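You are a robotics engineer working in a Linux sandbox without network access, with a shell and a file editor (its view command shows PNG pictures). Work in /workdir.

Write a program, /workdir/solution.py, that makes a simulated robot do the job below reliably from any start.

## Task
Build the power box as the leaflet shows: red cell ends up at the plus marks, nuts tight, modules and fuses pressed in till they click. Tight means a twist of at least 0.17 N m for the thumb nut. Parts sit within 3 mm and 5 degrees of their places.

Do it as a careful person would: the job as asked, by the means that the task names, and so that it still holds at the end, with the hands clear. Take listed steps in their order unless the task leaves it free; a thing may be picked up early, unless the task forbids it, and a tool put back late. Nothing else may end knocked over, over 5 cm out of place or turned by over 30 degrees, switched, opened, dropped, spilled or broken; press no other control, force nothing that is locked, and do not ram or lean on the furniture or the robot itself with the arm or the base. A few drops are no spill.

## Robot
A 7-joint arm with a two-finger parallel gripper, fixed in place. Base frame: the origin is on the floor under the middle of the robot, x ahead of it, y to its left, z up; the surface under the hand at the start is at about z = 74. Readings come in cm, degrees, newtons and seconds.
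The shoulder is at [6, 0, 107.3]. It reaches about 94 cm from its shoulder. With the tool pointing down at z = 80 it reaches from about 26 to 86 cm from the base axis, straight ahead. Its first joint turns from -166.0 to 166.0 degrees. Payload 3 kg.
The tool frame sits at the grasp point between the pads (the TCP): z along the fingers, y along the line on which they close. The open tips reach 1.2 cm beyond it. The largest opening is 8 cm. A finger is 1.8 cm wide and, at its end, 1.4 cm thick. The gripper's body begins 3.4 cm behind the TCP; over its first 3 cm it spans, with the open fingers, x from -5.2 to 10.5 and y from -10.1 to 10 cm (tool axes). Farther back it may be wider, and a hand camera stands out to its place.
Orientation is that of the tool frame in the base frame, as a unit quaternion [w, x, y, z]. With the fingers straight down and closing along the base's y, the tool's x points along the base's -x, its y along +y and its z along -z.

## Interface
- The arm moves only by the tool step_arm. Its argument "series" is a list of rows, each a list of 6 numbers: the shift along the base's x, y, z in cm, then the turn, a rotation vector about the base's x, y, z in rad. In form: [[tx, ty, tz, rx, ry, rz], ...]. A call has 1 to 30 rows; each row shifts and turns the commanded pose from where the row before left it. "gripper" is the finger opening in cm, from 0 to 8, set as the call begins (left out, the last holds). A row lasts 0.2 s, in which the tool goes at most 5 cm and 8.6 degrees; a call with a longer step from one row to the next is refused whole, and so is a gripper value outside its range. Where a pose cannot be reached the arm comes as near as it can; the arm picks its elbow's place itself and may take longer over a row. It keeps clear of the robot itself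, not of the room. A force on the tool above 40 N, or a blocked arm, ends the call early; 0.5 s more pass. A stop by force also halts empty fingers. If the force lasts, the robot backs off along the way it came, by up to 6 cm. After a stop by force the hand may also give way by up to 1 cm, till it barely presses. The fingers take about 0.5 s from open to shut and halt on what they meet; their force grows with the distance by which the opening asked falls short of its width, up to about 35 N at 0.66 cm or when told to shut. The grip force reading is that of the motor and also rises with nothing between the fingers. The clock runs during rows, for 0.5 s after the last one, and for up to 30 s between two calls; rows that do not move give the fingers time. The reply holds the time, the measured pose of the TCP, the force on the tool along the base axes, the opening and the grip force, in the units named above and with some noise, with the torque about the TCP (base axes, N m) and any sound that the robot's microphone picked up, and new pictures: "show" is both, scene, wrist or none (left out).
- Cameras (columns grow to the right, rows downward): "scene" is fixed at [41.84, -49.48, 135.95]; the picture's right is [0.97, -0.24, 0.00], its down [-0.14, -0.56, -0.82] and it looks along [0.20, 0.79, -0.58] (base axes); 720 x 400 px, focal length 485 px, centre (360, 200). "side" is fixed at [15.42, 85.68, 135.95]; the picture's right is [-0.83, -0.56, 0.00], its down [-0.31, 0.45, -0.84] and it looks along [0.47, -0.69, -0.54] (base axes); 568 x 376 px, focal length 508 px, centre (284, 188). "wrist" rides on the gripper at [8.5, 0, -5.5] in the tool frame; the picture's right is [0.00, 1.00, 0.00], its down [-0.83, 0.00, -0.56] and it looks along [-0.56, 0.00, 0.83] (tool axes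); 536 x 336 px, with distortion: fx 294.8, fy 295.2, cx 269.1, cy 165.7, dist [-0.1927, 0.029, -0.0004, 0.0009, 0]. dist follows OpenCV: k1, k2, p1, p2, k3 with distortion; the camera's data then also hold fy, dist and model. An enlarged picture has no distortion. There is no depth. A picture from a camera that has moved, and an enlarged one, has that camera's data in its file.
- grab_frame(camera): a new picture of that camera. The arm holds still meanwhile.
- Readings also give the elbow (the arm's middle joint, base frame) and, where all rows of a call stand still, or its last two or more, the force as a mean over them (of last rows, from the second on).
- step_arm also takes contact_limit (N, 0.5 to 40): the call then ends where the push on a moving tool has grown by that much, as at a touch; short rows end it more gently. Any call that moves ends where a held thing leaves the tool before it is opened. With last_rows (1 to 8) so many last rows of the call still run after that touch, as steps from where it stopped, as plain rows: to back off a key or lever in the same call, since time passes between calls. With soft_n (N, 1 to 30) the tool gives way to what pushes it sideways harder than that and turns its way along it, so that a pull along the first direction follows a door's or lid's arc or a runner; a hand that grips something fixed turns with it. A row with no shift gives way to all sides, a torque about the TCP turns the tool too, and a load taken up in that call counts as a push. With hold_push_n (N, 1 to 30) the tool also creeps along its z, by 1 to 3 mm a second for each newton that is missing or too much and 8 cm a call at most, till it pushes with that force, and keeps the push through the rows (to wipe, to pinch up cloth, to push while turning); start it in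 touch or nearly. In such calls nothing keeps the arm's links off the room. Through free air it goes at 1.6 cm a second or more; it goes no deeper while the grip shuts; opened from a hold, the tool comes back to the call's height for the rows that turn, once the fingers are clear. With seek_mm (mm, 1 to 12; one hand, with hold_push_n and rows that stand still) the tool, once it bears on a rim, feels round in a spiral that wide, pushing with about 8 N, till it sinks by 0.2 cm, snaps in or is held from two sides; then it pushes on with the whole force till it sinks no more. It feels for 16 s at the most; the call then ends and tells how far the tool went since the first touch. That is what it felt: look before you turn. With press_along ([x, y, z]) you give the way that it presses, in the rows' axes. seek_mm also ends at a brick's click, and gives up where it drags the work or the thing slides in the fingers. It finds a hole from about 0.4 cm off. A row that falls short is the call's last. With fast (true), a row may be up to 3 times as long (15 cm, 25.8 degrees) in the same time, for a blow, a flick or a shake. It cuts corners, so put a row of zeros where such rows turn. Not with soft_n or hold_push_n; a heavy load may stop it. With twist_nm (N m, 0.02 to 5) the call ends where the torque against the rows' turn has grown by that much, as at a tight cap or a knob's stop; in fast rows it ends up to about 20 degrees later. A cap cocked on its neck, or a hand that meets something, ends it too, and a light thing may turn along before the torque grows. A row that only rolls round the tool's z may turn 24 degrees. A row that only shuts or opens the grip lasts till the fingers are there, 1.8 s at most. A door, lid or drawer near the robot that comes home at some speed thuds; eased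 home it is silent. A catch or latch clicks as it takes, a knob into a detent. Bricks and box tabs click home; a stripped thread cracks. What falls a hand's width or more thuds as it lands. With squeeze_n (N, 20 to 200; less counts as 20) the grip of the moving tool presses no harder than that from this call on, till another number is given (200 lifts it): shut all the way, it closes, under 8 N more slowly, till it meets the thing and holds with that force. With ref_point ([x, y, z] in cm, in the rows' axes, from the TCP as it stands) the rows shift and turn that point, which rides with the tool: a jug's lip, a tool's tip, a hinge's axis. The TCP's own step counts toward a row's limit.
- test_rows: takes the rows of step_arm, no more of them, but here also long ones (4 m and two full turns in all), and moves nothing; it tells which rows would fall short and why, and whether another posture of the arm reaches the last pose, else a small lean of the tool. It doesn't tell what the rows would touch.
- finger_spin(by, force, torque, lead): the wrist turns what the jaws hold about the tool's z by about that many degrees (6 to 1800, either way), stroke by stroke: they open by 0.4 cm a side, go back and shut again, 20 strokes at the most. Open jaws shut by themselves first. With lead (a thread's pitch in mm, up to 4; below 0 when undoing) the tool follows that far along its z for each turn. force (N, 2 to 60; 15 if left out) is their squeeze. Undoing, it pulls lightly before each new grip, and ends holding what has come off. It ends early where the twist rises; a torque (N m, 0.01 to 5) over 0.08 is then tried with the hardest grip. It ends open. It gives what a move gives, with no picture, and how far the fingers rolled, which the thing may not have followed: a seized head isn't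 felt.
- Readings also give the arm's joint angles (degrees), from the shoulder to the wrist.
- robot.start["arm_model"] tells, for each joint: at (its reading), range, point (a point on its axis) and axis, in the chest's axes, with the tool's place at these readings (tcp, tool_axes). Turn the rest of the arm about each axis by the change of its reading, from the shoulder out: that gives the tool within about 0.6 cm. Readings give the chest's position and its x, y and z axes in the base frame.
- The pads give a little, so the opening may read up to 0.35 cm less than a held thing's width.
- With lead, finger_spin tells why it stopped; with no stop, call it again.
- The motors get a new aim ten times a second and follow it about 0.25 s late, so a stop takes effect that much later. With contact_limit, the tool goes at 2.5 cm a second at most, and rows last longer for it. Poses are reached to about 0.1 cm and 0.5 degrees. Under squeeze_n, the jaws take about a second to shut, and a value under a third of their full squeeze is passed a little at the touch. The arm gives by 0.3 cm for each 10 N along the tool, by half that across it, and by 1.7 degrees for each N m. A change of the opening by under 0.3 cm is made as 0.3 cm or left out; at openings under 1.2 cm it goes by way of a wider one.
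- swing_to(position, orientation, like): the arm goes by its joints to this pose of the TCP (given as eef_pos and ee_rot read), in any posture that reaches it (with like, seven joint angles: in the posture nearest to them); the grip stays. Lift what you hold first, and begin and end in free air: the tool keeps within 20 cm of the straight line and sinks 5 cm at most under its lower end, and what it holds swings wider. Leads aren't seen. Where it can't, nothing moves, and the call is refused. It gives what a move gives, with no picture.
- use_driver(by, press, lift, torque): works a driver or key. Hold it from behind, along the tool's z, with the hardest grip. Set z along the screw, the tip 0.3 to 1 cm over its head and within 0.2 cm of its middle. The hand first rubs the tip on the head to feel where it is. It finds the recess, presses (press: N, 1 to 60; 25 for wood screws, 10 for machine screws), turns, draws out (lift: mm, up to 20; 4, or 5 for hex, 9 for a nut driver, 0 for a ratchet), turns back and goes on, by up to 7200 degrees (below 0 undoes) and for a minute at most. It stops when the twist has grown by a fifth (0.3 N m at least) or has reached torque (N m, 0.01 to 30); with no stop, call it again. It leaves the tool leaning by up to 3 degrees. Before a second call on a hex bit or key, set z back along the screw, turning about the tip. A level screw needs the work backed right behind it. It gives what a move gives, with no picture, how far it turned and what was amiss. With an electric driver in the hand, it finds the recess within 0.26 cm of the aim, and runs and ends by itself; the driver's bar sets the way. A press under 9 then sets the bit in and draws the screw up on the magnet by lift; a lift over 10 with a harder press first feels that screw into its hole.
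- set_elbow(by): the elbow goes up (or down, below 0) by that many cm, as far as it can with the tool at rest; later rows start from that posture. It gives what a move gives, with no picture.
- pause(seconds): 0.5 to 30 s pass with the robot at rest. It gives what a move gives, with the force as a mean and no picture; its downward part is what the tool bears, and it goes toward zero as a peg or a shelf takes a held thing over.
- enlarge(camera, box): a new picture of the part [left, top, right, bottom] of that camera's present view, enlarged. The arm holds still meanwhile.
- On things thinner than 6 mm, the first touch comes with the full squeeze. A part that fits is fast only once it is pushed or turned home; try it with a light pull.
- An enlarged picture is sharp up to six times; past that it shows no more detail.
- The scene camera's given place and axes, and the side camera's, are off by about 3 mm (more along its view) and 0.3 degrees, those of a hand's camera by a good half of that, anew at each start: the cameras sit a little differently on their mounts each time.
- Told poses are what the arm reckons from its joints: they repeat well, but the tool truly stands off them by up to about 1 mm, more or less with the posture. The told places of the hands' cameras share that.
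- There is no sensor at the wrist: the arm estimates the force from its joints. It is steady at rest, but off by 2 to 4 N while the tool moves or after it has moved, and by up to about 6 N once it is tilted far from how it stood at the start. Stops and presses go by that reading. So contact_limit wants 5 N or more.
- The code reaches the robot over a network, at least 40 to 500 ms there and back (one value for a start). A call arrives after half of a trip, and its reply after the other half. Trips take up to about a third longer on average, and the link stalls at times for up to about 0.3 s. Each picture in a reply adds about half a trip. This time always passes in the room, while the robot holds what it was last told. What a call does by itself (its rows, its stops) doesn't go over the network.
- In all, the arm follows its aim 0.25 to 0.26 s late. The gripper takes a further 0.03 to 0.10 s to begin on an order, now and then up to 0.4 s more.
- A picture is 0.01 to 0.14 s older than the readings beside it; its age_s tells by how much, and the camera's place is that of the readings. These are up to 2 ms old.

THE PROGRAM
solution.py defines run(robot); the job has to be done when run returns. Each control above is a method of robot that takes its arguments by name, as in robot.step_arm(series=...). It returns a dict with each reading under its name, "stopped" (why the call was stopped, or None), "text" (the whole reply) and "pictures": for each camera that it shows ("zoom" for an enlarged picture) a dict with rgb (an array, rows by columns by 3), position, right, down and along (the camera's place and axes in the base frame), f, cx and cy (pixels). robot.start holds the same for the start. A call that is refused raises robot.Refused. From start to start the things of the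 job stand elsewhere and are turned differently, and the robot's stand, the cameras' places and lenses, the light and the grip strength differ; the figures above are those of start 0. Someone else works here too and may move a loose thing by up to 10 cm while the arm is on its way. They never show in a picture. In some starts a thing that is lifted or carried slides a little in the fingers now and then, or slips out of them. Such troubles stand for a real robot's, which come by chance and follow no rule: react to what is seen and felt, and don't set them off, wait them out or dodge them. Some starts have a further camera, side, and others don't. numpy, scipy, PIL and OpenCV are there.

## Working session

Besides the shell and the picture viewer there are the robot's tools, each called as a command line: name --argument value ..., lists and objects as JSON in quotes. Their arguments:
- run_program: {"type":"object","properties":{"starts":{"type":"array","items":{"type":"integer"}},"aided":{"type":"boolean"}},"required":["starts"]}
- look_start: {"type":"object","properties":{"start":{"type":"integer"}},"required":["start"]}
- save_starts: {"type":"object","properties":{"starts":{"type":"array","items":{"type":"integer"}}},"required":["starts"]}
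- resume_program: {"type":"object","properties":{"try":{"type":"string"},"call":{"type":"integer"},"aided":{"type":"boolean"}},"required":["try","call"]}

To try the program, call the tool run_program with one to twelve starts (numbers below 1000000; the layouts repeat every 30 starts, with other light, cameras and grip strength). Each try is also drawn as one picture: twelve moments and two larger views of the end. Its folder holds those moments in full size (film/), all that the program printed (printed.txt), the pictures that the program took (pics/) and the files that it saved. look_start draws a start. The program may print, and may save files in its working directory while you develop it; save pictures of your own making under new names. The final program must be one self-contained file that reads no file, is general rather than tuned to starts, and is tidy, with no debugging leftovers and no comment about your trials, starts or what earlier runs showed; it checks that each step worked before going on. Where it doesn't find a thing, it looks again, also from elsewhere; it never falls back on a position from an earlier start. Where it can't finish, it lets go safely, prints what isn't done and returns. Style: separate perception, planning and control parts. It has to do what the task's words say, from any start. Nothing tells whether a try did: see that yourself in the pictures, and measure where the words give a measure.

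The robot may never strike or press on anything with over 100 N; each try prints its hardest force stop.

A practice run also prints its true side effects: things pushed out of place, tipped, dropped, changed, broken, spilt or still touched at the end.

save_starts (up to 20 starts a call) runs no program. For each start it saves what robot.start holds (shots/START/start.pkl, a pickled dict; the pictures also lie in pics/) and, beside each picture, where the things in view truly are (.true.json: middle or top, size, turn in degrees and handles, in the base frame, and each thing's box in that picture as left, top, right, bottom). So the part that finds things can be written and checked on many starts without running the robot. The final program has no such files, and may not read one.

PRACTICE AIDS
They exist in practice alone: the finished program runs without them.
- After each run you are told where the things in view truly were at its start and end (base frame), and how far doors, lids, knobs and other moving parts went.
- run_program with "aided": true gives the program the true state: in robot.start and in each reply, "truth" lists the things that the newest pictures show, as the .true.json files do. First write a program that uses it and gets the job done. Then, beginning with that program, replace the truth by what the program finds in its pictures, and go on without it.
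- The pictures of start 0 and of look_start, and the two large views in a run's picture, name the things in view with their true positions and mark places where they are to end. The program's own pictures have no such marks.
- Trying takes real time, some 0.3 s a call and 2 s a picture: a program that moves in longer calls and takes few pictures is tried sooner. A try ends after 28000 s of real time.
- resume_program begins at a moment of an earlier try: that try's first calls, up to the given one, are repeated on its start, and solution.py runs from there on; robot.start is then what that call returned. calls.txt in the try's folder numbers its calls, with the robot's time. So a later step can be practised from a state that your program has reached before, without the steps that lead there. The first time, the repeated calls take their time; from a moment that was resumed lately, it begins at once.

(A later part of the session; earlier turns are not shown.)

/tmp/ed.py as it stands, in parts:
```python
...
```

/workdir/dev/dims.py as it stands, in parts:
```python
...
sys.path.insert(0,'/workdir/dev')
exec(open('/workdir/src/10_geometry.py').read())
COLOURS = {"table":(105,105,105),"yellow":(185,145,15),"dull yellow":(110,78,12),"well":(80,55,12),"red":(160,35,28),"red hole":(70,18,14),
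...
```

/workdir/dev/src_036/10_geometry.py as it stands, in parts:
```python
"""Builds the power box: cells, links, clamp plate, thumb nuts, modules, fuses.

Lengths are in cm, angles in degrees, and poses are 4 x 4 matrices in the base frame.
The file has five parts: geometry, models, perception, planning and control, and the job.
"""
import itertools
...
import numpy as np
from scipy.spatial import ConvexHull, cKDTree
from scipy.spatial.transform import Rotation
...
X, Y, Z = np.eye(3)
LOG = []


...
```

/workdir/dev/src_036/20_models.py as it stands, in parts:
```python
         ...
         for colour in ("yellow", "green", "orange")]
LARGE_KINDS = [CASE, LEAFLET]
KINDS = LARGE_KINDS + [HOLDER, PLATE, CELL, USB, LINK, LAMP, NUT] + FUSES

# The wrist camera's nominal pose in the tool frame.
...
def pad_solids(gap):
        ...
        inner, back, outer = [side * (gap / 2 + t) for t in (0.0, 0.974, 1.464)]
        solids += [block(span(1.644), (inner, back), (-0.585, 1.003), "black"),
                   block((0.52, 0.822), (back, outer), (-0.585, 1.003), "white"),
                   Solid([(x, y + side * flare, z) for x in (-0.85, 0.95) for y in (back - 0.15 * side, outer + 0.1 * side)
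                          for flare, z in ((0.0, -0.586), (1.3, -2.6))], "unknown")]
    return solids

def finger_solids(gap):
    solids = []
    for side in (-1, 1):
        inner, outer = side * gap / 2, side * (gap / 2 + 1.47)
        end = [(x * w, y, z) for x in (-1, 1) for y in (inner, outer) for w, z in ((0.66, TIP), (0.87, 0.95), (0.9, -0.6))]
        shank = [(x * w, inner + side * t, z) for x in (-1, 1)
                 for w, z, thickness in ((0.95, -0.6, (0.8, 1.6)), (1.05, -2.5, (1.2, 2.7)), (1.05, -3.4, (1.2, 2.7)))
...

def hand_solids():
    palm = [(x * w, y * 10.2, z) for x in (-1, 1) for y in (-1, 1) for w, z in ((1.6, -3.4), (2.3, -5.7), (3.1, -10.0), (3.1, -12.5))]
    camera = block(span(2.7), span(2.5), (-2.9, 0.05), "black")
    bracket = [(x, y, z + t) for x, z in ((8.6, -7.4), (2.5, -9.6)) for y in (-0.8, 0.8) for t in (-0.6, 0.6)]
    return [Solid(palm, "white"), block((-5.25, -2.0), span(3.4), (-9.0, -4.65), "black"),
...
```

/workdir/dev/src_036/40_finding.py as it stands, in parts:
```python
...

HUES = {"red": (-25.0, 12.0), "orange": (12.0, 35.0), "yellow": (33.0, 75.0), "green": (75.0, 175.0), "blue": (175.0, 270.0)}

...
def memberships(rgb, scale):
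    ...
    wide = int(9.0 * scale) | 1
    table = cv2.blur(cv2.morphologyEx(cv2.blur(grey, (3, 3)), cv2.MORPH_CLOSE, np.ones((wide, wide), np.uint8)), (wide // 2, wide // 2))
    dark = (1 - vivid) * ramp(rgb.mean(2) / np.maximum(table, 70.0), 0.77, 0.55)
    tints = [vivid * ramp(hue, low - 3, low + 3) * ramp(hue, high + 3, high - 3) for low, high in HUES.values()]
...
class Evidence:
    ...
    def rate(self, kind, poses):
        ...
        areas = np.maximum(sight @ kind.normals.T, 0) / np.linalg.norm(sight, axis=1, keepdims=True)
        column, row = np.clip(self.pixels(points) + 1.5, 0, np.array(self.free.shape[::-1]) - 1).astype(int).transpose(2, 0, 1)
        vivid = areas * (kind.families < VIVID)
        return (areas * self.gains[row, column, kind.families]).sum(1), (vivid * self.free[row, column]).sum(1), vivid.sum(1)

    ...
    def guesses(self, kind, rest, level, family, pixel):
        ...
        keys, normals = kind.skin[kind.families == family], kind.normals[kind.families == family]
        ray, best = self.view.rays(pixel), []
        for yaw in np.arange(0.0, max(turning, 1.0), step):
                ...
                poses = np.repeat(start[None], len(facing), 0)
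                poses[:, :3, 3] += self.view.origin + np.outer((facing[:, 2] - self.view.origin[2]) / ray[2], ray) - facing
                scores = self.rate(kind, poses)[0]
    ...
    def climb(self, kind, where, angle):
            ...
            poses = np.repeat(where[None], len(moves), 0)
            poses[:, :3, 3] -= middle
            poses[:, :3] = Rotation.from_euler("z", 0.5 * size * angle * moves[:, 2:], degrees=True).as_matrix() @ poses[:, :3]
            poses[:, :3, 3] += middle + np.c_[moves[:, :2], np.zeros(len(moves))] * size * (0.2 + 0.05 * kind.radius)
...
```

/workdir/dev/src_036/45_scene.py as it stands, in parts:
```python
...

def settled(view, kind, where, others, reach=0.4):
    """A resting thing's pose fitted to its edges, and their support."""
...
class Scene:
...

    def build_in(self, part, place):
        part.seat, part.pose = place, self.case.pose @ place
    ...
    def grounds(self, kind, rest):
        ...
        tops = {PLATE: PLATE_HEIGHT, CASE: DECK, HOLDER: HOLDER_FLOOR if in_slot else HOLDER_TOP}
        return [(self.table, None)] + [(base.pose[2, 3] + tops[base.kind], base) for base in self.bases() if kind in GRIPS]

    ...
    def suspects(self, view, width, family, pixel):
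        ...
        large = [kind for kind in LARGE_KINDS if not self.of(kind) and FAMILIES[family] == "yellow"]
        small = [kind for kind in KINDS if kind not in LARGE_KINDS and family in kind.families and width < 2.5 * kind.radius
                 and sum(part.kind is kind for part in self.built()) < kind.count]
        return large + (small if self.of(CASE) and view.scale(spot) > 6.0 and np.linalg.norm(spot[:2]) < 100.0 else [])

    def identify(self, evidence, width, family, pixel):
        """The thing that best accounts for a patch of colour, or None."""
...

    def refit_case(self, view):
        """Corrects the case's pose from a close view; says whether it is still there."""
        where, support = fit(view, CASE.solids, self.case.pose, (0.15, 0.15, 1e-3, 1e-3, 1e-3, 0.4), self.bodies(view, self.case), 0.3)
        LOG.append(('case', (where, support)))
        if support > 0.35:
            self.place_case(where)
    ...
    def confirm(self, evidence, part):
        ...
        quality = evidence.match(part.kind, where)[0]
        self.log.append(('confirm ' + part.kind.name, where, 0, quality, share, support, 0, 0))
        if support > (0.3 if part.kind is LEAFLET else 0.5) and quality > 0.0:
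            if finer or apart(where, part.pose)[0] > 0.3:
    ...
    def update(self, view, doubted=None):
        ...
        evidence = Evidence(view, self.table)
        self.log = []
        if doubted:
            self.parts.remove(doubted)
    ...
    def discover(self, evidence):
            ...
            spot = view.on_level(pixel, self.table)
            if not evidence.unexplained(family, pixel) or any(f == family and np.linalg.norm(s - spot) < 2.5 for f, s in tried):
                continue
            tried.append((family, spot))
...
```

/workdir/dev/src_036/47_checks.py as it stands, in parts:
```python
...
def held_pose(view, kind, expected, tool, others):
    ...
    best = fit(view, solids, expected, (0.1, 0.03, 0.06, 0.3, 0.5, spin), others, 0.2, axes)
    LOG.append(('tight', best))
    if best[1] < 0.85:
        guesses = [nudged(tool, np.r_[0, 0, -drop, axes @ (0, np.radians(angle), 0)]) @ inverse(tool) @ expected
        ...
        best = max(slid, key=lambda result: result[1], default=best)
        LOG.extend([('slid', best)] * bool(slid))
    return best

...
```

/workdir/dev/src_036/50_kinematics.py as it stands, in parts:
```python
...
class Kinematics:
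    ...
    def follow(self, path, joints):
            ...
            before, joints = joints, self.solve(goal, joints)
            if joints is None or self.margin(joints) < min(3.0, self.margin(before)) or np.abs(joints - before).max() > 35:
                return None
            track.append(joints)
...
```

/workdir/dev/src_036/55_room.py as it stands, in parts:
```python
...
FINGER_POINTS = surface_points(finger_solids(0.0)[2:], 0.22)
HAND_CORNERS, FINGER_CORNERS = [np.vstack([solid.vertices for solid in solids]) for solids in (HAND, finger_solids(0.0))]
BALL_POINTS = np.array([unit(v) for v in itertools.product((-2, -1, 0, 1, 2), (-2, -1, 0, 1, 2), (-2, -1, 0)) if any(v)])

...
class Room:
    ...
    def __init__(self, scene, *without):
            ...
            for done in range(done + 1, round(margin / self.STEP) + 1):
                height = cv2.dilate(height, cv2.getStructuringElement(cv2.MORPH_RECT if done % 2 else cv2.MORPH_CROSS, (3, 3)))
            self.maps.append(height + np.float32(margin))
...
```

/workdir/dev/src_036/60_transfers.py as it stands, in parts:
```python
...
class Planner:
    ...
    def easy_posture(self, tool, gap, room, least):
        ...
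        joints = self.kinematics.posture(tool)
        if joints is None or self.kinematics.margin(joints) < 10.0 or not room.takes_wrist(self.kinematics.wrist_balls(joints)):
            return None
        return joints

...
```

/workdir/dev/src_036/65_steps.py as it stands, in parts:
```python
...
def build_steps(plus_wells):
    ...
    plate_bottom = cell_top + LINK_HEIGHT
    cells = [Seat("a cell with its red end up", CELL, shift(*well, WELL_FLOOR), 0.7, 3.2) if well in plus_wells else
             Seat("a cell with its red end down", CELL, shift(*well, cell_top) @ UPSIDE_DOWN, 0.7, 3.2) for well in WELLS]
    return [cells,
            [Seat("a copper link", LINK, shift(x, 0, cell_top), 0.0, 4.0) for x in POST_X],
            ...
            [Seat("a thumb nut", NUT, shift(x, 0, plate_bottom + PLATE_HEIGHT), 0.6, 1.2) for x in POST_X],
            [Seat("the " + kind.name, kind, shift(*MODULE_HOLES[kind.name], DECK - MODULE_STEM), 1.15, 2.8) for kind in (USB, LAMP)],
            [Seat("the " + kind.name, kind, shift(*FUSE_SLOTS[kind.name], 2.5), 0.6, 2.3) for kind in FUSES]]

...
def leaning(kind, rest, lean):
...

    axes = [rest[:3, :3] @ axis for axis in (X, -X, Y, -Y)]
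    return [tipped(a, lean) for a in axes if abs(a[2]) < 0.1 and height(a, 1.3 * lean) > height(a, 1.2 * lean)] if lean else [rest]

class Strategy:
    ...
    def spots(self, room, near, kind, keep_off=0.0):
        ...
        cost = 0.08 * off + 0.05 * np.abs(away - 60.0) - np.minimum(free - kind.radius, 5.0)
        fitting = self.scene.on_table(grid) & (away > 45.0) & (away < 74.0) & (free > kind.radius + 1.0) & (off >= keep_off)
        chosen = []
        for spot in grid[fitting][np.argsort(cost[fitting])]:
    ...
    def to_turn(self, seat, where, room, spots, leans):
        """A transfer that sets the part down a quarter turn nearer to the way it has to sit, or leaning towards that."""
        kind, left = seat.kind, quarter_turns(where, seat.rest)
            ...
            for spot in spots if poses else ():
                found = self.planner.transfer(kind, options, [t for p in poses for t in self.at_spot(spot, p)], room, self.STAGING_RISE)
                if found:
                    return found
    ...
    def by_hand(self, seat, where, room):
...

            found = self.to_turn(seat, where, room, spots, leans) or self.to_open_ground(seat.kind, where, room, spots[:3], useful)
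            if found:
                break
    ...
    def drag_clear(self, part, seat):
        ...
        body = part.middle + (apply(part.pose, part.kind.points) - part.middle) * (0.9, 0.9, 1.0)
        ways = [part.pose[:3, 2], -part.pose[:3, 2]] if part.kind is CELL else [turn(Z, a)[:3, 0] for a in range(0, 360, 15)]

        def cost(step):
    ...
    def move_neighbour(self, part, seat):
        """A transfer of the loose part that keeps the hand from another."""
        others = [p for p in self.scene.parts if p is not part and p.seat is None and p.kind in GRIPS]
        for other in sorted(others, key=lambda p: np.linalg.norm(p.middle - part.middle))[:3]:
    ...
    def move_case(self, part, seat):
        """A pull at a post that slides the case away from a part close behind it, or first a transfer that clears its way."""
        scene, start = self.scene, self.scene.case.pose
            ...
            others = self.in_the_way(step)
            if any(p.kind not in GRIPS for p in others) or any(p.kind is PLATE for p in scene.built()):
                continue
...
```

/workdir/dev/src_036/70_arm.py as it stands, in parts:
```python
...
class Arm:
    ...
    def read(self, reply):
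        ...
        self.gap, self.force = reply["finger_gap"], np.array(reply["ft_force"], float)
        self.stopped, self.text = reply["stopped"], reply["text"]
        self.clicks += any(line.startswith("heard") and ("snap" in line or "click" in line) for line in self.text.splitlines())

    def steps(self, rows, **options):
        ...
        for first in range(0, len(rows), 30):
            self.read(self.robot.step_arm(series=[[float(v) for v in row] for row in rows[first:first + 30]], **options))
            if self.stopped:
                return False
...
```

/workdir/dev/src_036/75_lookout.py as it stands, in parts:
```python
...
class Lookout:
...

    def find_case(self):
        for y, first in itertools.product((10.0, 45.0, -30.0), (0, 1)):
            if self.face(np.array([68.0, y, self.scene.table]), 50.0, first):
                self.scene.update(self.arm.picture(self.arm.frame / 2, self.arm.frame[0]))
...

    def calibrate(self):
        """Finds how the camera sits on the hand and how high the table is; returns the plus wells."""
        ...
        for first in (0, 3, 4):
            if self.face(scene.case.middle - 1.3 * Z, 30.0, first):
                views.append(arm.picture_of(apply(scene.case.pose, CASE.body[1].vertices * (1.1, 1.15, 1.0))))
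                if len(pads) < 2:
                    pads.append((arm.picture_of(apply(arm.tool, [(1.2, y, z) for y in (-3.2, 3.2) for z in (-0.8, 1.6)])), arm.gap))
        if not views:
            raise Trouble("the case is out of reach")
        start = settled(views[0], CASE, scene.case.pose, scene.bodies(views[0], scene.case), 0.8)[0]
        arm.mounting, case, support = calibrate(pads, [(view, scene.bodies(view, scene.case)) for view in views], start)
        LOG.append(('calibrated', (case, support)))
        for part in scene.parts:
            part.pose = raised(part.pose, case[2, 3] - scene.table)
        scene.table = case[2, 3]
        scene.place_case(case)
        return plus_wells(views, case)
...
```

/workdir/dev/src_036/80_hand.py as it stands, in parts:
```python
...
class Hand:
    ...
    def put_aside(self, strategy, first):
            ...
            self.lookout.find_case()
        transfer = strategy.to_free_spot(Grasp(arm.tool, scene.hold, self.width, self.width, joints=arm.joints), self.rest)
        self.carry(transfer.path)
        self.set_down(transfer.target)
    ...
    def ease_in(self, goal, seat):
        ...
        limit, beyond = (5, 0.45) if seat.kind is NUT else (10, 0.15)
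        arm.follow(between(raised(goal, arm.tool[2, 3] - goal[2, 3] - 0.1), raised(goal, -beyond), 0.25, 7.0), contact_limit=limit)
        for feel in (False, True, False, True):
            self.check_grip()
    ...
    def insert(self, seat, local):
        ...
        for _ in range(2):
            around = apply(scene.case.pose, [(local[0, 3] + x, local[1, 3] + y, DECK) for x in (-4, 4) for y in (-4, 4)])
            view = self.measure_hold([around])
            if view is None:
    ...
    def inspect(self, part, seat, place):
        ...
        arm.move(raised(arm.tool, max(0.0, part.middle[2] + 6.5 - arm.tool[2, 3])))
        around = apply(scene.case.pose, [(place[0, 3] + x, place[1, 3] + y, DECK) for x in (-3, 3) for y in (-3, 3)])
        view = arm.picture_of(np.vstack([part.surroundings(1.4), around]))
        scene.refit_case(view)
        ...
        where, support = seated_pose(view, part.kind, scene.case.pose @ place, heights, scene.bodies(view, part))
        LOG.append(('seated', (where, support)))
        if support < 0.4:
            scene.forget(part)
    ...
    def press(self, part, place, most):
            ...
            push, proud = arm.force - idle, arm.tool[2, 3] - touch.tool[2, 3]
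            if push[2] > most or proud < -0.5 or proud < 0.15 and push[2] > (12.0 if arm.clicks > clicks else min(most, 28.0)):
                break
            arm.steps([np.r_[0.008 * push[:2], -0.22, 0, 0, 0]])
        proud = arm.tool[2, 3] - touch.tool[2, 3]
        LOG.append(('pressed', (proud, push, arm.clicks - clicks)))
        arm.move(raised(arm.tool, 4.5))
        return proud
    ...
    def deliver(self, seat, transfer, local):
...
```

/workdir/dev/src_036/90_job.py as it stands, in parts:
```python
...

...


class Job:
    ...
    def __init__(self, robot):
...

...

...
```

```bash
cd /workdir && cat > /tmp/clean1.py <<'EOF'
exec(open('/workdir/dev/ed.py').read())
rep('src/10_geometry.py','''"""Builds the power box: cells, links, clamp plate, thumb nuts, modules, fuses.

Lengths are in cm, angles in degrees, and poses are 4 x 4 matrices in the base frame.
The file has five parts: geometry, models, perception, planning and control, and the job.
"""''','''"""Builds the power box as its leaflet shows: cells, links, clamp plate, thumb nuts, modules, fuses.

The wrist camera finds the things by their colours and locates them by fitting models to their edges.
A part that lies the wrong way up is turned by setting it down and taking it anew. Each part is
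measured in the fingers before it goes in, and checked by sight or by feel once it is there.

Lengths are in cm, angles in degrees, and poses are 4 x 4 matrices in the base frame.
The parts of the file are: geometry, models, perception, planning, control, and the job.
"""''')
rep('src/10_geometry.py','LOG = []\n','')
# models
rep('src/20_models.py','''        solids += [block(span(1.644), (inner, back), (-0.585, 1.003), "black"),
                   block((0.52, 0.822), (back, outer), (-0.585, 1.003), "white"),
                   Solid([(x, y + side * flare, z) for x in (-0.85, 0.95) for y in (back - 0.15 * side, outer + 0.1 * side)
                          for flare, z in ((0.0, -0.586), (1.3, -2.6))], "unknown")]''','''        shank = [(x, y + side * flare, z) for x in (-0.85, 0.95) for y in (back - 0.15 * side, outer + 0.1 * side)
                 for flare, z in ((0.0, -0.586), (1.3, -2.6))]
        solids += [block(span(1.644), (inner, back), (-0.585, 1.003), "black"),
                   block((0.52, 0.822), (back, outer), (-0.585, 1.003), "white"), Solid(shank, "unknown")]''')
rep('src/20_models.py','''def finger_solids(gap):
''','''def finger_solids(gap):
    """The whole fingers, for clearance checks."""
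''')
rep('src/20_models.py','''        end = [(x * w, y, z) for x in (-1, 1) for y in (inner, outer) for w, z in ((0.66, TIP), (0.87, 0.95), (0.9, -0.6))]''',
'''        end = [(x * w, y, z) for x in (-1, 1) for y in (inner, outer)
               for w, z in ((0.66, TIP), (0.87, 0.95), (0.9, -0.6))]''')
rep('src/20_models.py','''def hand_solids():
    palm = [(x * w, y * 10.2, z) for x in (-1, 1) for y in (-1, 1) for w, z in ((1.6, -3.4), (2.3, -5.7), (3.1, -10.0), (3.1, -12.5))]''',
'''def hand_solids():
    """The gripper's body, the camera and the flange, for clearance checks."""
    palm = [(x * w, y * 10.2, z) for x in (-1, 1) for y in (-1, 1)
            for w, z in ((1.6, -3.4), (2.3, -5.7), (3.1, -10.0), (3.1, -12.5))]''')
# finding
rep('src/40_finding.py','''HUES = {"red": (-25.0, 12.0), "orange": (12.0, 35.0), "yellow": (33.0, 75.0), "green": (75.0, 175.0), "blue": (175.0, 270.0)}''',
'''HUES = {"red": (-25, 12), "orange": (12, 35), "yellow": (33, 75), "green": (75, 175), "blue": (175, 270)}''')
rep('src/40_finding.py','''    table = cv2.blur(cv2.morphologyEx(cv2.blur(grey, (3, 3)), cv2.MORPH_CLOSE, np.ones((wide, wide), np.uint8)), (wide // 2, wide // 2))
''','''    cleared = cv2.morphologyEx(cv2.blur(grey, (3, 3)), cv2.MORPH_CLOSE, np.ones((wide, wide), np.uint8))
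    table = cv2.blur(cleared, (wide // 2, wide // 2))
''')
rep('src/40_finding.py','''        column, row = np.clip(self.pixels(points) + 1.5, 0, np.array(self.free.shape[::-1]) - 1).astype(int).transpose(2, 0, 1)
        vivid = areas * (kind.families < VIVID)
        return (areas * self.gains[row, column, kind.families]).sum(1), (vivid * self.free[row, column]).sum(1), vivid.sum(1)''',
'''        pixels = np.clip(self.pixels(points) + 1.5, 0, np.array(self.free.shape[::-1]) - 1).astype(int)
        column, row = pixels.transpose(2, 0, 1)
        matching, vivid = areas * self.gains[row, column, kind.families], areas * (kind.families < VIVID)
        return matching.sum(1), (vivid * self.free[row, column]).sum(1), vivid.sum(1)''')
rep('src/40_finding.py','''        ray, best = self.view.rays(pixel), []''','''        eye, ray, best = self.view.origin, self.view.rays(pixel), []''')
rep('src/40_finding.py','''poses[:, :3, 3] += self.view.origin + np.outer((facing[:, 2] - self.view.origin[2]) / ray[2], ray) - facing''',
'''poses[:, :3, 3] += eye + np.outer((facing[:, 2] - eye[2]) / ray[2], ray) - facing''')
rep('src/40_finding.py','''            poses[:, :3, 3] -= middle
            poses[:, :3] = Rotation.from_euler("z", 0.5 * size * angle * moves[:, 2:], degrees=True).as_matrix() @ poses[:, :3]''',
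'''            turns = Rotation.from_euler("z", 0.5 * size * angle * moves[:, 2:], degrees=True).as_matrix()
            poses[:, :3, 3] -= middle
            poses[:, :3] = turns @ poses[:, :3]''')
# scene
rep('src/45_scene.py','''        return [(self.table, None)] + [(base.pose[2, 3] + tops[base.kind], base) for base in self.bases() if kind in GRIPS]''',
'''        bases = self.bases() if kind in PORTABLE_KINDS else []
        return [(self.table, None)] + [(base.pose[2, 3] + tops[base.kind], base) for base in bases]''')
rep('src/20_models.py','''LARGE_KINDS = [CASE, LEAFLET]
KINDS = LARGE_KINDS + [HOLDER, PLATE, CELL, USB, LINK, LAMP, NUT] + FUSES''','''LARGE_KINDS = [CASE, LEAFLET]
PORTABLE_KINDS = [PLATE, CELL, USB, LINK, LAMP, NUT] + FUSES
KINDS = LARGE_KINDS + [HOLDER] + PORTABLE_KINDS''')
rep('src/65_steps.py','p.kind in GRIPS]','p.kind in PORTABLE_KINDS]')
rep('src/65_steps.py','p.kind not in GRIPS for','p.kind not in PORTABLE_KINDS for')
rep('src/45_scene.py','''        small = [kind for kind in KINDS if kind not in LARGE_KINDS and family in kind.families and width < 2.5 * kind.radius
                 and sum(part.kind is kind for part in self.built()) < kind.count]''','''        small = [kind for kind in KINDS if kind not in LARGE_KINDS and family in kind.families
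                 and width < 2.5 * kind.radius and sum(part.kind is kind for part in self.built()) < kind.count]''')
s=open('/workdir/src/45_scene.py').read()
a=s.index('    def identify(self'); b=s.index('    def refit_case(')
s=s[:a]+'''    def explanations(self, evidence, width, family, pixel):
        """Rough accounts of a patch of colour, the best first: (score, kind, pose, whether it rests as is usual)."""
        view, found = evidence.view, []
        for kind in self.suspects(view, width, family, pixel):
            for rest, (level, base) in [(rest, ground) for rest in kind.rests for ground in self.grounds(kind, rest)]:
                if base is None or base in [self.base_under(view.on_level(pixel, level + up)) for up in (0.0, 2.0)]:
                    usual = level < self.table + 1.0 and rests_as_usual(kind, rest)
                    found += [(score, kind, where, usual)
                              for score, where in evidence.guesses(kind, rest, level, family, pixel)
                              if self.base_under(apply(where, kind.middle)) is base]
        return sorted(found, key=lambda guess: -guess[0] * (1.15 if guess[3] else 1.0))

    def plausible(self, evidence, kind, where, usual):
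        """Whether a thing's colours match, enough of it shows, and it stands by itself."""
        quality, share = evidence.match(kind, where)
        least_share = 0.25 if kind in LARGE_KINDS else 0.55 if usual else 0.8
        return (quality > (0.15 if usual else 0.45) and share > least_share
                and evidence.clutter(kind, where) < 0.4 and self.has_room_for(kind, where))

    def identify(self, evidence, width, family, pixel):
        """The thing that best accounts for a patch of colour, or None."""
        view, guesses = evidence.view, self.explanations(evidence, width, family, pixel)
        others, rated, fits = self.bodies(view), [], 0
        for score, kind, where, usual in guesses[:16]:
            if fits == 7 or rated and score < 0.75 * rated[0][1]:
                break
            if not self.plausible(evidence, kind, where, usual):
                continue
            if kind is USB and where[2, 2] > 0.9:
                where = sockets_matched(view, fit(view, USB.body, where, (0.5, 0.5) + (1e-3,) * 4, others)[0])
            fittings = [(part.kind.solids, where @ part.seat) for part in self.built() if kind is CASE]
            where, support = settled(view, kind, where, others + fittings, 0.3 + 0.04 * kind.radius)
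            support += 0.4 * blade_evidence(view, where, others) if kind in FUSES else 0.0
            fits += 1
            if support > (0.3 if kind is LEAFLET else 0.55 if usual else 0.7):
                rated.append((score / guesses[0][0] + support + 0.15 * usual, score, Part(kind, where)))
        return max(rated, key=lambda entry: entry[0])[2] if rated else None

'''+s[b:]
open('/workdir/src/45_scene.py','w').write(s)
rep('src/45_scene.py','''def settled(view''','''def rests_as_usual(kind, rest):
    """Whether a thing is commonly found resting this way; other ways need stronger evidence."""
    return kind is CELL or rest is kind.rests[0] or kind in FUSES and rest is kind.rests[2]


def settled(view''')
rep('src/45_scene.py','''        where, support = fit(view, CASE.solids, self.case.pose, (0.15, 0.15, 1e-3, 1e-3, 1e-3, 0.4), self.bodies(view, self.case), 0.3)
        LOG.append(('case', (where, support)))
''','''        freedom = (0.15, 0.15, 1e-3, 1e-3, 1e-3, 0.4)
        where, support = fit(view, CASE.solids, self.case.pose, freedom, self.bodies(view, self.case), 0.3)
''')
rep('src/45_scene.py','''        self.log.append(('confirm ' + part.kind.name, where, 0, quality, share, support, 0, 0))
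''','')
rep('src/45_scene.py','''        self.log = []
''','')
rep('src/45_scene.py','''            if not evidence.unexplained(family, pixel) or any(f == family and np.linalg.norm(s - spot) < 2.5 for f, s in tried):
                continue''','''            repeated = any(f == family and np.linalg.norm(s - spot) < 2.5 for f, s in tried)
            if repeated or not evidence.unexplained(family, pixel):
                continue''')
rep('src/47_checks.py','''    LOG.append(('tight', best))
''','')
rep('src/47_checks.py','''        LOG.extend([('slid', best)] * bool(slid))
''','')
# kinematics, room
rep('src/50_kinematics.py','''            if joints is None or self.margin(joints) < min(3.0, self.margin(before)) or np.abs(joints - before).max() > 35:
                return None''','''            if (joints is None or self.margin(joints) < min(3.0, self.margin(before))
                    or np.abs(joints - before).max() > 35):
                return None''')
rep('src/55_room.py','''HAND_CORNERS, FINGER_CORNERS = [np.vstack([solid.vertices for solid in solids]) for solids in (HAND, finger_solids(0.0))]
BALL_POINTS = np.array([unit(v) for v in itertools.product((-2, -1, 0, 1, 2), (-2, -1, 0, 1, 2), (-2, -1, 0)) if any(v)])''',
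'''HAND_CORNERS = np.vstack([solid.vertices for solid in HAND])
FINGER_CORNERS = np.vstack([solid.vertices for solid in finger_solids(0.0)])
BALL_POINTS = np.array([unit(v) for v in itertools.product(range(-2, 3), range(-2, 3), range(-2, 1)) if any(v)])''')
rep('src/55_room.py','''                height = cv2.dilate(height, cv2.getStructuringElement(cv2.MORPH_RECT if done % 2 else cv2.MORPH_CROSS, (3, 3)))''',
'''                stencil = cv2.getStructuringElement(cv2.MORPH_RECT if done % 2 else cv2.MORPH_CROSS, (3, 3))
                height = cv2.dilate(height, stencil)''')
rep('src/60_transfers.py','''        if joints is None or self.kinematics.margin(joints) < 10.0 or not room.takes_wrist(self.kinematics.wrist_balls(joints)):
            return None
        return joints''','''        if joints is None or self.kinematics.margin(joints) < 10.0:
            return None
        return joints if room.takes_wrist(self.kinematics.wrist_balls(joints)) else None''')
# steps
rep('src/65_steps.py','''    cells = [Seat("a cell with its red end up", CELL, shift(*well, WELL_FLOOR), 0.7, 3.2) if well in plus_wells else
             Seat("a cell with its red end down", CELL, shift(*well, cell_top) @ UPSIDE_DOWN, 0.7, 3.2) for well in WELLS]''',
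'''    cells = [Seat("a cell with its red end up", CELL, shift(*well, WELL_FLOOR), 0.7, 3.2) if well in plus_wells else
             Seat("a cell with its red end down", CELL, shift(*well, cell_top) @ UPSIDE_DOWN, 0.7, 3.2)
             for well in WELLS]''')
rep('src/65_steps.py','''DECK - MODULE_STEM), 1.15, 2.8) for kind in (USB, LAMP)],''','''DECK - MODULE_STEM), 1.15, 2.8)
             for kind in (USB, LAMP)],''')
rep('src/65_steps.py','''    axes = [rest[:3, :3] @ axis for axis in (X, -X, Y, -Y)]
    return [tipped(a, lean) for a in axes if abs(a[2]) < 0.1 and height(a, 1.3 * lean) > height(a, 1.2 * lean)] if lean else [rest]''',
'''    if not lean:
        return [rest]
    axes = [rest[:3, :3] @ axis for axis in (X, -X, Y, -Y)]
    return [tipped(a, lean) for a in axes if abs(a[2]) < 0.1 and height(a, 1.3 * lean) > height(a, 1.2 * lean)]''')
rep('src/65_steps.py','''        fitting = self.scene.on_table(grid) & (away > 45.0) & (away < 74.0) & (free > kind.radius + 1.0) & (off >= keep_off)
''','''        in_reach = self.scene.on_table(grid) & (away > 45.0) & (away < 74.0)
        fitting = in_reach & (free > kind.radius + 1.0) & (off >= keep_off)
''')
rep('src/65_steps.py','''"""A transfer that sets the part down a quarter turn nearer to the way it has to sit, or leaning towards that."""''',
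'''"""A transfer that sets the part down a quarter turn nearer to how it has to sit, or leaning towards that."""''')
rep('src/65_steps.py','''                found = self.planner.transfer(kind, options, [t for p in poses for t in self.at_spot(spot, p)], room, self.STAGING_RISE)
''','''                targets = [target for rest in poses for target in self.at_spot(spot, rest)]
                found = self.planner.transfer(kind, options, targets, room, self.STAGING_RISE)
''')
rep('src/65_steps.py','''            found = self.to_turn(seat, where, room, spots, leans) or self.to_open_ground(seat.kind, where, room, spots[:3], useful)
''','''            found = (self.to_turn(seat, where, room, spots, leans)
                     or self.to_open_ground(seat.kind, where, room, spots[:3], useful))
''')
rep('src/65_steps.py','''        ways = [part.pose[:3, 2], -part.pose[:3, 2]] if part.kind is CELL else [turn(Z, a)[:3, 0] for a in range(0, 360, 15)]
''','''        lengthwise = [part.pose[:3, 2], -part.pose[:3, 2]]
        ways = lengthwise if part.kind is CELL else [turn(Z, angle)[:3, 0] for angle in range(0, 360, 15)]
''')
rep('src/65_steps.py','''"""A pull at a post that slides the case away from a part close behind it, or first a transfer that clears its way."""''',
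'''"""A pull that slides the case away from a part close behind it, or first a transfer that clears its way."""''')
# arm
rep('src/70_arm.py','''        self.clicks += any(line.startswith("heard") and ("snap" in line or "click" in line) for line in self.text.splitlines())
''','''        sounds = " ".join(line for line in self.text.splitlines() if line.startswith("heard"))
        self.clicks += "snap" in sounds or "click" in sounds
''')
rep('src/70_arm.py','''            self.read(self.robot.step_arm(series=[[float(v) for v in row] for row in rows[first:first + 30]], **options))
''','''            self.read(self.robot.step_arm(series=np.array(rows[first:first + 30], float).tolist(), **options))
''')
rep('src/75_lookout.py','''                    pads.append((arm.picture_of(apply(arm.tool, [(1.2, y, z) for y in (-3.2, 3.2) for z in (-0.8, 1.6)])), arm.gap))
''','''                    tips = apply(arm.tool, [(1.2, y, z) for y in (-3.2, 3.2) for z in (-0.8, 1.6)])
                    pads.append((arm.picture_of(tips), arm.gap))
''')
rep('src/75_lookout.py','''        LOG.append(('calibrated', (case, support)))
''','')
rep('src/80_hand.py','''        transfer = strategy.to_free_spot(Grasp(arm.tool, scene.hold, self.width, self.width, joints=arm.joints), self.rest)
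''','''        grasp = Grasp(arm.tool, scene.hold, self.width, self.width, joints=arm.joints)
        transfer = strategy.to_free_spot(grasp, self.rest)
''')
rep('src/80_hand.py','''        arm.follow(between(raised(goal, arm.tool[2, 3] - goal[2, 3] - 0.1), raised(goal, -beyond), 0.25, 7.0), contact_limit=limit)
''','''        over = raised(goal, arm.tool[2, 3] - goal[2, 3] - 0.1)
        arm.follow(between(over, raised(goal, -beyond), 0.25, 7.0), contact_limit=limit)
''')
rep('src/80_hand.py','''            around = apply(scene.case.pose, [(local[0, 3] + x, local[1, 3] + y, DECK) for x in (-4, 4) for y in (-4, 4)])
            view = self.measure_hold([around])''','''            view = self.measure_hold([scene.deck_round(local, 4.0)])''')
rep('src/80_hand.py','''        around = apply(scene.case.pose, [(place[0, 3] + x, place[1, 3] + y, DECK) for x in (-3, 3) for y in (-3, 3)])
        view = arm.picture_of(np.vstack([part.surroundings(1.4), around]))''','''        view = arm.picture_of(np.vstack([part.surroundings(1.4), scene.deck_round(place, 3.0)]))''')
rep('src/45_scene.py','''    def build_in(self, part, place):''','''    def deck_round(self, place, reach):
        """The corners of a square on the case's top, round a place in the case's frame."""
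        x, y = place[:2, 3]
        return apply(self.case.pose, [(x + a, y + b, DECK) for a in (-reach, reach) for b in (-reach, reach)])

    def build_in(self, part, place):''')
rep('src/80_hand.py','''        LOG.append(('seated', (where, support)))
''','')
rep('src/80_hand.py','''            if push[2] > most or proud < -0.5 or proud < 0.15 and push[2] > (12.0 if arm.clicks > clicks else min(most, 28.0)):
                break''','''            enough = 12.0 if arm.clicks > clicks else min(most, 28.0)
            if push[2] > most or proud < -0.5 or proud < 0.15 and push[2] > enough:
                break''')
rep('src/80_hand.py','''        LOG.append(('pressed', (proud, push, arm.clicks - clicks)))
''','')
rep('src/80_hand.py','''"""Takes the held part into its seat. Says whether it is still held; one that slips out there may have dropped in."""''',
'''"""Takes the held part into its seat and says whether it is still held; if not, it may have dropped in."""''')
rep('src/90_job.py','''        pairs.sort(key=lambda pair: (quarter_turns(pair[0].pose, pair[1].rest), np.linalg.norm(pair[0].middle - self.scene.case.middle)))
        pairs = [pair for pair in pairs if quarter_turns(pair[0].pose, pair[1].rest) < 2] or pairs
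''','''
        def effort(pair):
            part, seat = pair
            return quarter_turns(part.pose, seat.rest), np.linalg.norm(part.middle - self.scene.case.middle)

        pairs = sorted([pair for pair in pairs if effort(pair)[0] < 2] or pairs, key=effort)
''')
EOF
python3 /tmp/clean1.py && awk 'length>120 {print FILENAME":"FNR": "$0}' src/*.py; grep -n "LOG\|\.log" src/*.py; grep -n "calibrated" runs/03[16]*/printed.txt runs/02[89]*/printed.txt | cut -c1-220
```

```text
src/30_vision.py:9:    return np.concatenate([3.0 * (rgb + 8.0) / total, np.log(total)], -1).astype(np.float32)
runs/031_start1/printed.txt:2:[11 15s] calibrated [(-8.6, 2.3), (-3.0, -2.3)] table 74.01 [-0.09, -0.06, -0.18, 0.06, -0.12, -0.2] sup 0.86 
runs/031_start2/printed.txt:2:[11 20s] calibrated [(-8.6, 2.3), (-3.0, -2.3)] table 74.08 [-0.05, -0.17, 0.01, -0.06, -0.17, 0.07] sup 0.88 true-est [-0.03, 0.0, -0.06] tilt 0/0 dyaw -0
runs/031_start5/printed.txt:2:[11 16s] calibrated [(-8.6, 2.3), (-3.0, -2.3)] table 74.08 [-0.12, 0.08, -0.38, -0.1, 0.1, -0.05] sup 0.86 true-est [0.02, -0.02, -0.06] tilt 0/0 dyaw 0
runs/031_start7/printed.txt:2:[11 15s] calibrated [(-8.6, 2.3), (-3.0, -2.3)] table 74.02 [-0.01, -0.08, -0.07, -0.25, -0.11, 0.1] sup 0.88 true-est [-0.08, 0.19, 0.0] tilt 0/0 dyaw 0
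runs/036_start0/printed.txt:2:[11 15s] calibrated [(-8.6, 2.3), (-3.0, -2.3)] table 73.99 [0.08, 0.11, -0.08, 0.04, -0.03, -0.27] sup 0.91 true-est [0.03, -0.16, 0.03] tilt 0/0 dyaw -0
runs/036_start10/printed.txt:2:[11 17s] calibrated [(-8.6, 2.3), (-3.0, -2.3)] table 74.11 [-0.01, 0.12, -0.02, 0.04, -0.06, -0.13] sup 0.86 true-est [-0.03, 0.05, -0.08] tilt 0/0 dyaw -0
runs/036_start12/printed.txt:2:[11 16s] calibrated [(-8.6, 2.3), (-3.0, -2.3)] table 74.12 [0.23, -0.23, 0.09, -0.06, -0.01, 0.07] sup 0.84 true-est [-0.06, 0.04, -0.09] tilt 0/0 dyaw 0
runs/036_start8/printed.txt:2:[11 16s] calibrated [(-8.6, 2.3), (-3.0, -2.3)] table 74.17 [0.0, -0.15, -0.47, -0.28, -0.06, -0.05] sup 0.89 true-est [0.05, -0.18, -0.15] tilt 0/0 dyaw -0
runs/028_start19/printed.txt:2:[11 17s] calibrated [(-8.6, 2.3), (-3.0, -2.3)] table 74.1 [0.05, -0.09, -0.46, 0.04, 0.08, -0.06] sup 0.9 true-est [-0.08, 0.01, -0.07] tilt 0/0 dyaw -0
runs/028_start6/printed.txt:2:[11 17s] calibrated [(-8.6, 2.3), (-3.0, -2.3)] table 74.13 [-0.06, 0.16, 0.08, -0.01, -0.12, 0.01] sup 0.87 true-est [0.05, 0.1, -0.1] tilt 0/0 dyaw 0
runs/029_start1/printed.txt:2:[11 15s] calibrated [(-8.6, 2.3), (-3.0, -2.3)] table 74.04 [-0.09, -0.06, -0.19, 0.08, -0.16, -0.17] sup 0.86 
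runs/029_start2/printed.txt:2:[11 18s] calibrated [(-8.6, 2.3), (-3.0, -2.3)] table 74.08 [-0.04, -0.17, 0.01, -0.06, -0.19, 0.09] sup 0.88 true-est [-0.03, 0.0, -0.06] tilt 0/0 dyaw 0
runs/029_start3/printed.txt:2:[11 16s] calibrated [(-8.6, 2.3), (-3.0, -2.3)] table 74.03 [-0.07, 0.02, 0.01, -0.01, -0.02, 0.01] sup 0.87 
runs/029_start4/printed.txt:2:[11 15s] calibrated [(-8.6, 2.3), (-3.0, -2.3)] table 74.09 [-0.24, -0.14, 0.34, -0.19, -0.08, 0.1] sup 0.88 true-est [-0.13, -0.01, -0.07] tilt 0/0 dyaw -0
```

```bash
cd /workdir && cat > /tmp/clean2.py <<'EOF'
exec(open('/workdir/dev/ed.py').read())
rep('src/75_lookout.py','''        arm.mounting, case, support = calibrate(pads, [(view, scene.bodies(view, scene.case)) for view in views], start)
        for part''','''        mounting, case, support = calibrate(pads, [(view, scene.bodies(view, scene.case)) for view in views], start)
        if support < 0.55:
            scene.forget(scene.case)
            raise Trouble("the views of the case do not agree")
        arm.mounting = mounting
        for part''')
rep('src/70_arm.py','''        self.stopped, self.text = reply["stopped"], reply["text"]
''','''        self.gripping = self.gap > 0.25 and reply["gripper_force"] > 10.0
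        self.stopped, self.text = reply["stopped"], reply["text"]
''')
rep('src/90_job.py','''        self.troubles = (Trouble, robot.Refused)
''','''        self.troubles = (Trouble, robot.Refused) + COMPUTING_ERRORS
''')
rep('src/90_job.py','''TABLE_HEIGHT = 74.0              # roughly; the calibration refines it
''','''TABLE_HEIGHT = 74.0              # roughly; the calibration refines it
COMPUTING_ERRORS = (ValueError, IndexError, QhullError, cv2.error)   # from a picture that gives too little to work on
''')
rep('src/10_geometry.py','import ConvexHull, cKDTree','import ConvexHull, QhullError')
rep('src/90_job.py','''                    self.hand.let_go()
''','''                    self.hand.let_go()
                elif self.arm.gripping:
                    self.hand.release()
''')
rep('src/90_job.py','''    def take_step(self, seats):
''','''    def prepare(self):
        """Finds the case, calibrates the camera on it and reads its marks."""
        for attempt in range(4):
            try:
                self.lookout.find_case(attempt)
                self.steps = build_steps(self.lookout.calibrate(attempt))
                return
            except self.troubles as trouble:
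                print("setback:", trouble)
                self.recover()
        raise Trouble("gave up on the case")

    def take_step(self, seats):
        """Fills the seats of one step of the leaflet."""
''')
rep('src/90_job.py','''        self.lookout.find_case()
        self.steps = build_steps(self.lookout.calibrate())
        for seats''','''        self.prepare()
        for seats''')
rep('src/90_job.py','''    except job.troubles as trouble:
        print("stopping:", trouble)''','''    except Exception as trouble:     # whatever it is, the hand still has to let go safely
        print("stopping:", trouble)''')
rep('src/75_lookout.py','''    def find_case(self):
        for y, first in itertools.product((10.0, 45.0, -30.0), (0, 1)):
            if self.face(np.array([68.0, y, self.scene.table]), 50.0, first):''','''    def find_case(self, attempt=0):
        """Takes wide views of the table till the case is found, and the leaflet, whose drawings look like it."""
        for y, first in itertools.product((10.0, 45.0, -30.0), (0, 1)):
            if self.face(np.array([68.0, y, self.scene.table]), 50.0, first + 2 * attempt):''')
rep('src/75_lookout.py','''    def calibrate(self):''','''    def calibrate(self, attempt):''')
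rep('src/75_lookout.py','''self.face(scene.case.middle - 1.3 * Z, 30.0, first):''','''self.face(scene.case.middle - 1.3 * Z, 30.0, first + attempt):''')
EOF
python3 /tmp/clean2.py; grep -n cKDTree src/*.py; python3 - <<'EOF'
import pickle
s=pickle.load(open('/workdir/shots/0/start.pkl','rb'))
print(list(s.keys()))
from scipy.spatial import QhullError
EOF
grep -n "gripper_force" -r runs/01[1-8]*/printed.txt | head -5; ls runs/036_start0 | grep -v "^v0\|^upd\|^state\|^hold" ; head -30 runs/036_start0/calls.txt | cut -c1-200
```

```text
['stopped', 'text', 'time', 'eef_pos', 'ee_rot', 'ft_force', 'torque', 'finger_gap', 'gripper_force', 'joint angles', 'elbow', 'chest position', 'chest axes', 'pictures', 'arm_model']
runs/011_start0/printed.txt:16:gripper_force: 34.8
runs/011_start0/printed.txt:29:gripper_force: 25.3
calls.txt
film
film.png
pics
printed.txt
solution.py
1 2.9 s swing_to
2 3.0 s enlarge
3 5.5 s step_arm
4 6.8 s swing_to
5 6.9 s enlarge
6 7.0 s enlarge
7 10.0 s swing_to
8 10.1 s enlarge
9 10.2 s enlarge
10 15.2 s swing_to
11 15.3 s enlarge
12 18.4 s swing_to
13 18.5 s enlarge
14 22.5 s swing_to
15 22.6 s enlarge
16 24.9 s swing_to
17 25.0 s enlarge
18 29.5 s swing_to
19 29.6 s enlarge
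20 33.3 s swing_to
21 33.4 s enlarge
22 35.6 s swing_to
23 39.2 s step_arm
24 39.3 s enlarge
25 42.3 s step_arm
26 43.9 s step_arm
27 45.3 s step_arm
28 48.6 s step_arm
29 52.0 s step_arm
30 52.1 s enlarge
```

```bash
cd /workdir && cp dev/x_log.py dev/x_log_036.py && cat > /tmp/clean3.py <<'EOF'
exec(open('/workdir/dev/ed.py').read())
f='dev/x_log.py'
rep(f,'''def say(*a): print(f'[{D.calls} {D.time:.0f}s]',*a)
''','''LOG=[]
def say(*a):
    with open('log.txt','a') as fh: builtins.print(f'[{D.calls} {D.time:.0f}s]',*a,file=fh)
def print(*a):
    say(*a)
    if not str(a[0]).startswith('in place'): builtins.print(*a)
def spy(name):
    f=globals()[name]
    def g(*a,**k):
        r=f(*a,**k); LOG.append((name,r,a)); return r
    globals()[name]=g
for _n in ('fit','calibrate','held_pose','seated_pose','settled'): spy(_n)
def last(name): return [l[1] for l in LOG if l[0]==name][-1]
''')
rep(f,'''        for l in sc.log:
            if any(l[0].endswith(p.kind.name) for p in gone): say('      ',l[0],f2(l[1][:3,3],1),round(l[1][2,2]),f2(l[2:]))
''','''        for n,r,a in LOG:
            if n=='settled' and any(a[1] is p.kind for p in gone): say('      ',a[1].name,f2(r[0][:3,3],1),round(r[0][2,2]),'sup',round(r[1],2))
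''')
rep(f,"lambda s,r:say('calibrated'","lambda s,r,*a:say('calibrated'")
rep(f,"'sup',round(LOG[-1][1][1],2),err(CASE,s.scene.case.pose)))\ndef a_next","'sup',round(last('calibrate')[2],2),err(CASE,s.scene.case.pose)))\ndef a_next")
rep(f,"[f2(l[3:6]) for l in s.scene.log if l[0]=='confirm '+part.kind.name]","[round(r[1],2) for n,r,a in LOG if n=='settled' and a[1] is part.kind]")
rep(f,'''    for tag,(w,sup) in LOG:
''','''    first,final=[l[1] for l in LOG if l[0]=='fit'][0],last('held_pose')
    for tag,(w,sup) in [('tight',first)]+[('slid',final)]*(final is not first):
''')
rep(f,"f2(difference(D.c0,LOG[-1][1][0])[[0,1,5]]*(1,1,57)),'sup',round(LOG[-1][1][1],2)","f2(difference(D.c0,last('fit')[0])[[0,1,5]]*(1,1,57)),'sup',round(last('fit')[1],2)")
rep(f,"say(' inspect',f2(r),'sup',round(LOG[-1][1][1],2)","say(' inspect',f2(r),'sup',round(last('seated_pose')[1],2)")
rep(f,"wrap(Hand,'press',None,lambda s,r,*a:say(' press',round(r,2),f2(LOG[-1][1][1],1),'clicks',LOG[-1][1][2]))","wrap(Hand,'press',lambda s,*a:setattr(D,'k',s.arm.clicks),lambda s,r,*a:say(' press',round(r,2),'clicks',s.arm.clicks-D.k))")
rep(f,'''    try: _run(robot)
''','''    def loud(f):
        def g(*a):
            try: return f(*a)
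            except (Trouble,robot.Refused): raise
            except Exception: print(traceback.format_exc()); raise
        return g
    Job.make_move=loud(Job.make_move); Job.build=loud(Job.build); Hand.put_aside=loud(Hand.put_aside)
    try: _run(robot)
''')
EOF
python3 /tmp/clean3.py && sed -i 's#printed.txt#log.txt#' dev/brief.sh && cat > dev/build.sh <<'EOF'
#!/bin/bash
# build.sh [extra files]: src/*.py (+ extras) -> solution.py
cd /workdir
python3 - "$@" <<'PY'
import sys,glob,ast
parts=[open(f).read().strip('\n') for f in sorted(glob.glob('src/*.py'))+sys.argv[1:]]
s='\n\n\n'.join(parts)+'\n'
ast.parse(s); open('solution.py','w').write(s)
PY
EOF
dev/build.sh dev/x_log.py && cd /tmp && python3 -c "
import sys; sys.path.insert(0,'/workdir'); import time; t=time.time(); import solution; print('ok',time.time()-t)"; cat /workdir/dev/lib.py | head -30; rm -rf /workdir/__pycache__; df -h /workdir | tail -1
```

```text
ok 1.052124261856079
import glob,sys,pickle,time
sys.path.insert(0,'/workdir/dev')
for f in sorted(glob.glob('/workdir/src/*.py')): exec(compile(open(f).read(),f,'exec'))
from sheet import sheet
PAL=np.array([(128,128,128),(0,0,0),(255,0,0),(255,128,0),(255,255,0),(0,200,0),(0,80,255),(255,255,255)],np.uint8)
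def overlay(im,view,solids,where,col=(255,0,255),others=()):
    p,_,_,_=expected_edges(view,solids,where,others,3.0)
    for q in view.project(apply(where,p)): cv2.circle(im,tuple((q*16).round().astype(int)),8,col,-1,cv2.LINE_AA,4)
    return im
def show(view,k=1.3): return np.clip(view.rgb*k,0,255).astype(np.uint8).copy()
import json
from PIL import Image
KBY={k.name:k for k in KINDS}
def zoom_at(run,call):
    """the picture returned by a call of a full (not resumed) run"""
    calls=[l.split() for l in open(f'/workdir/runs/{run}/calls.txt')]
    en=[int(c[0]) for c in calls if 'enlarge' in c]
    f=sorted(glob.glob(f'/workdir/runs/{run}/pics/*_zoom.json'),key=lambda p:int(p.split('/')[-1].split('_')[0]))[en.index(call)]
    p=json.load(open(f)); p['rgb']=np.array(Image.open(f[:-5]+'.png').convert('RGB')); return p
def scene_from(st):
    sc=Scene(st['table']); sc.footprints=list(st['foot']); sc.log=[]
    for n,w,seat,sh in st['parts']:
        p=sc.case if n=='case' else Part(KBY[n],w); p.pose,p.seat,p.sharpness=w,seat,sh; sc.parts.append(p)
    return sc
/dev/vda        252G  3.5G   78G   5% /
```

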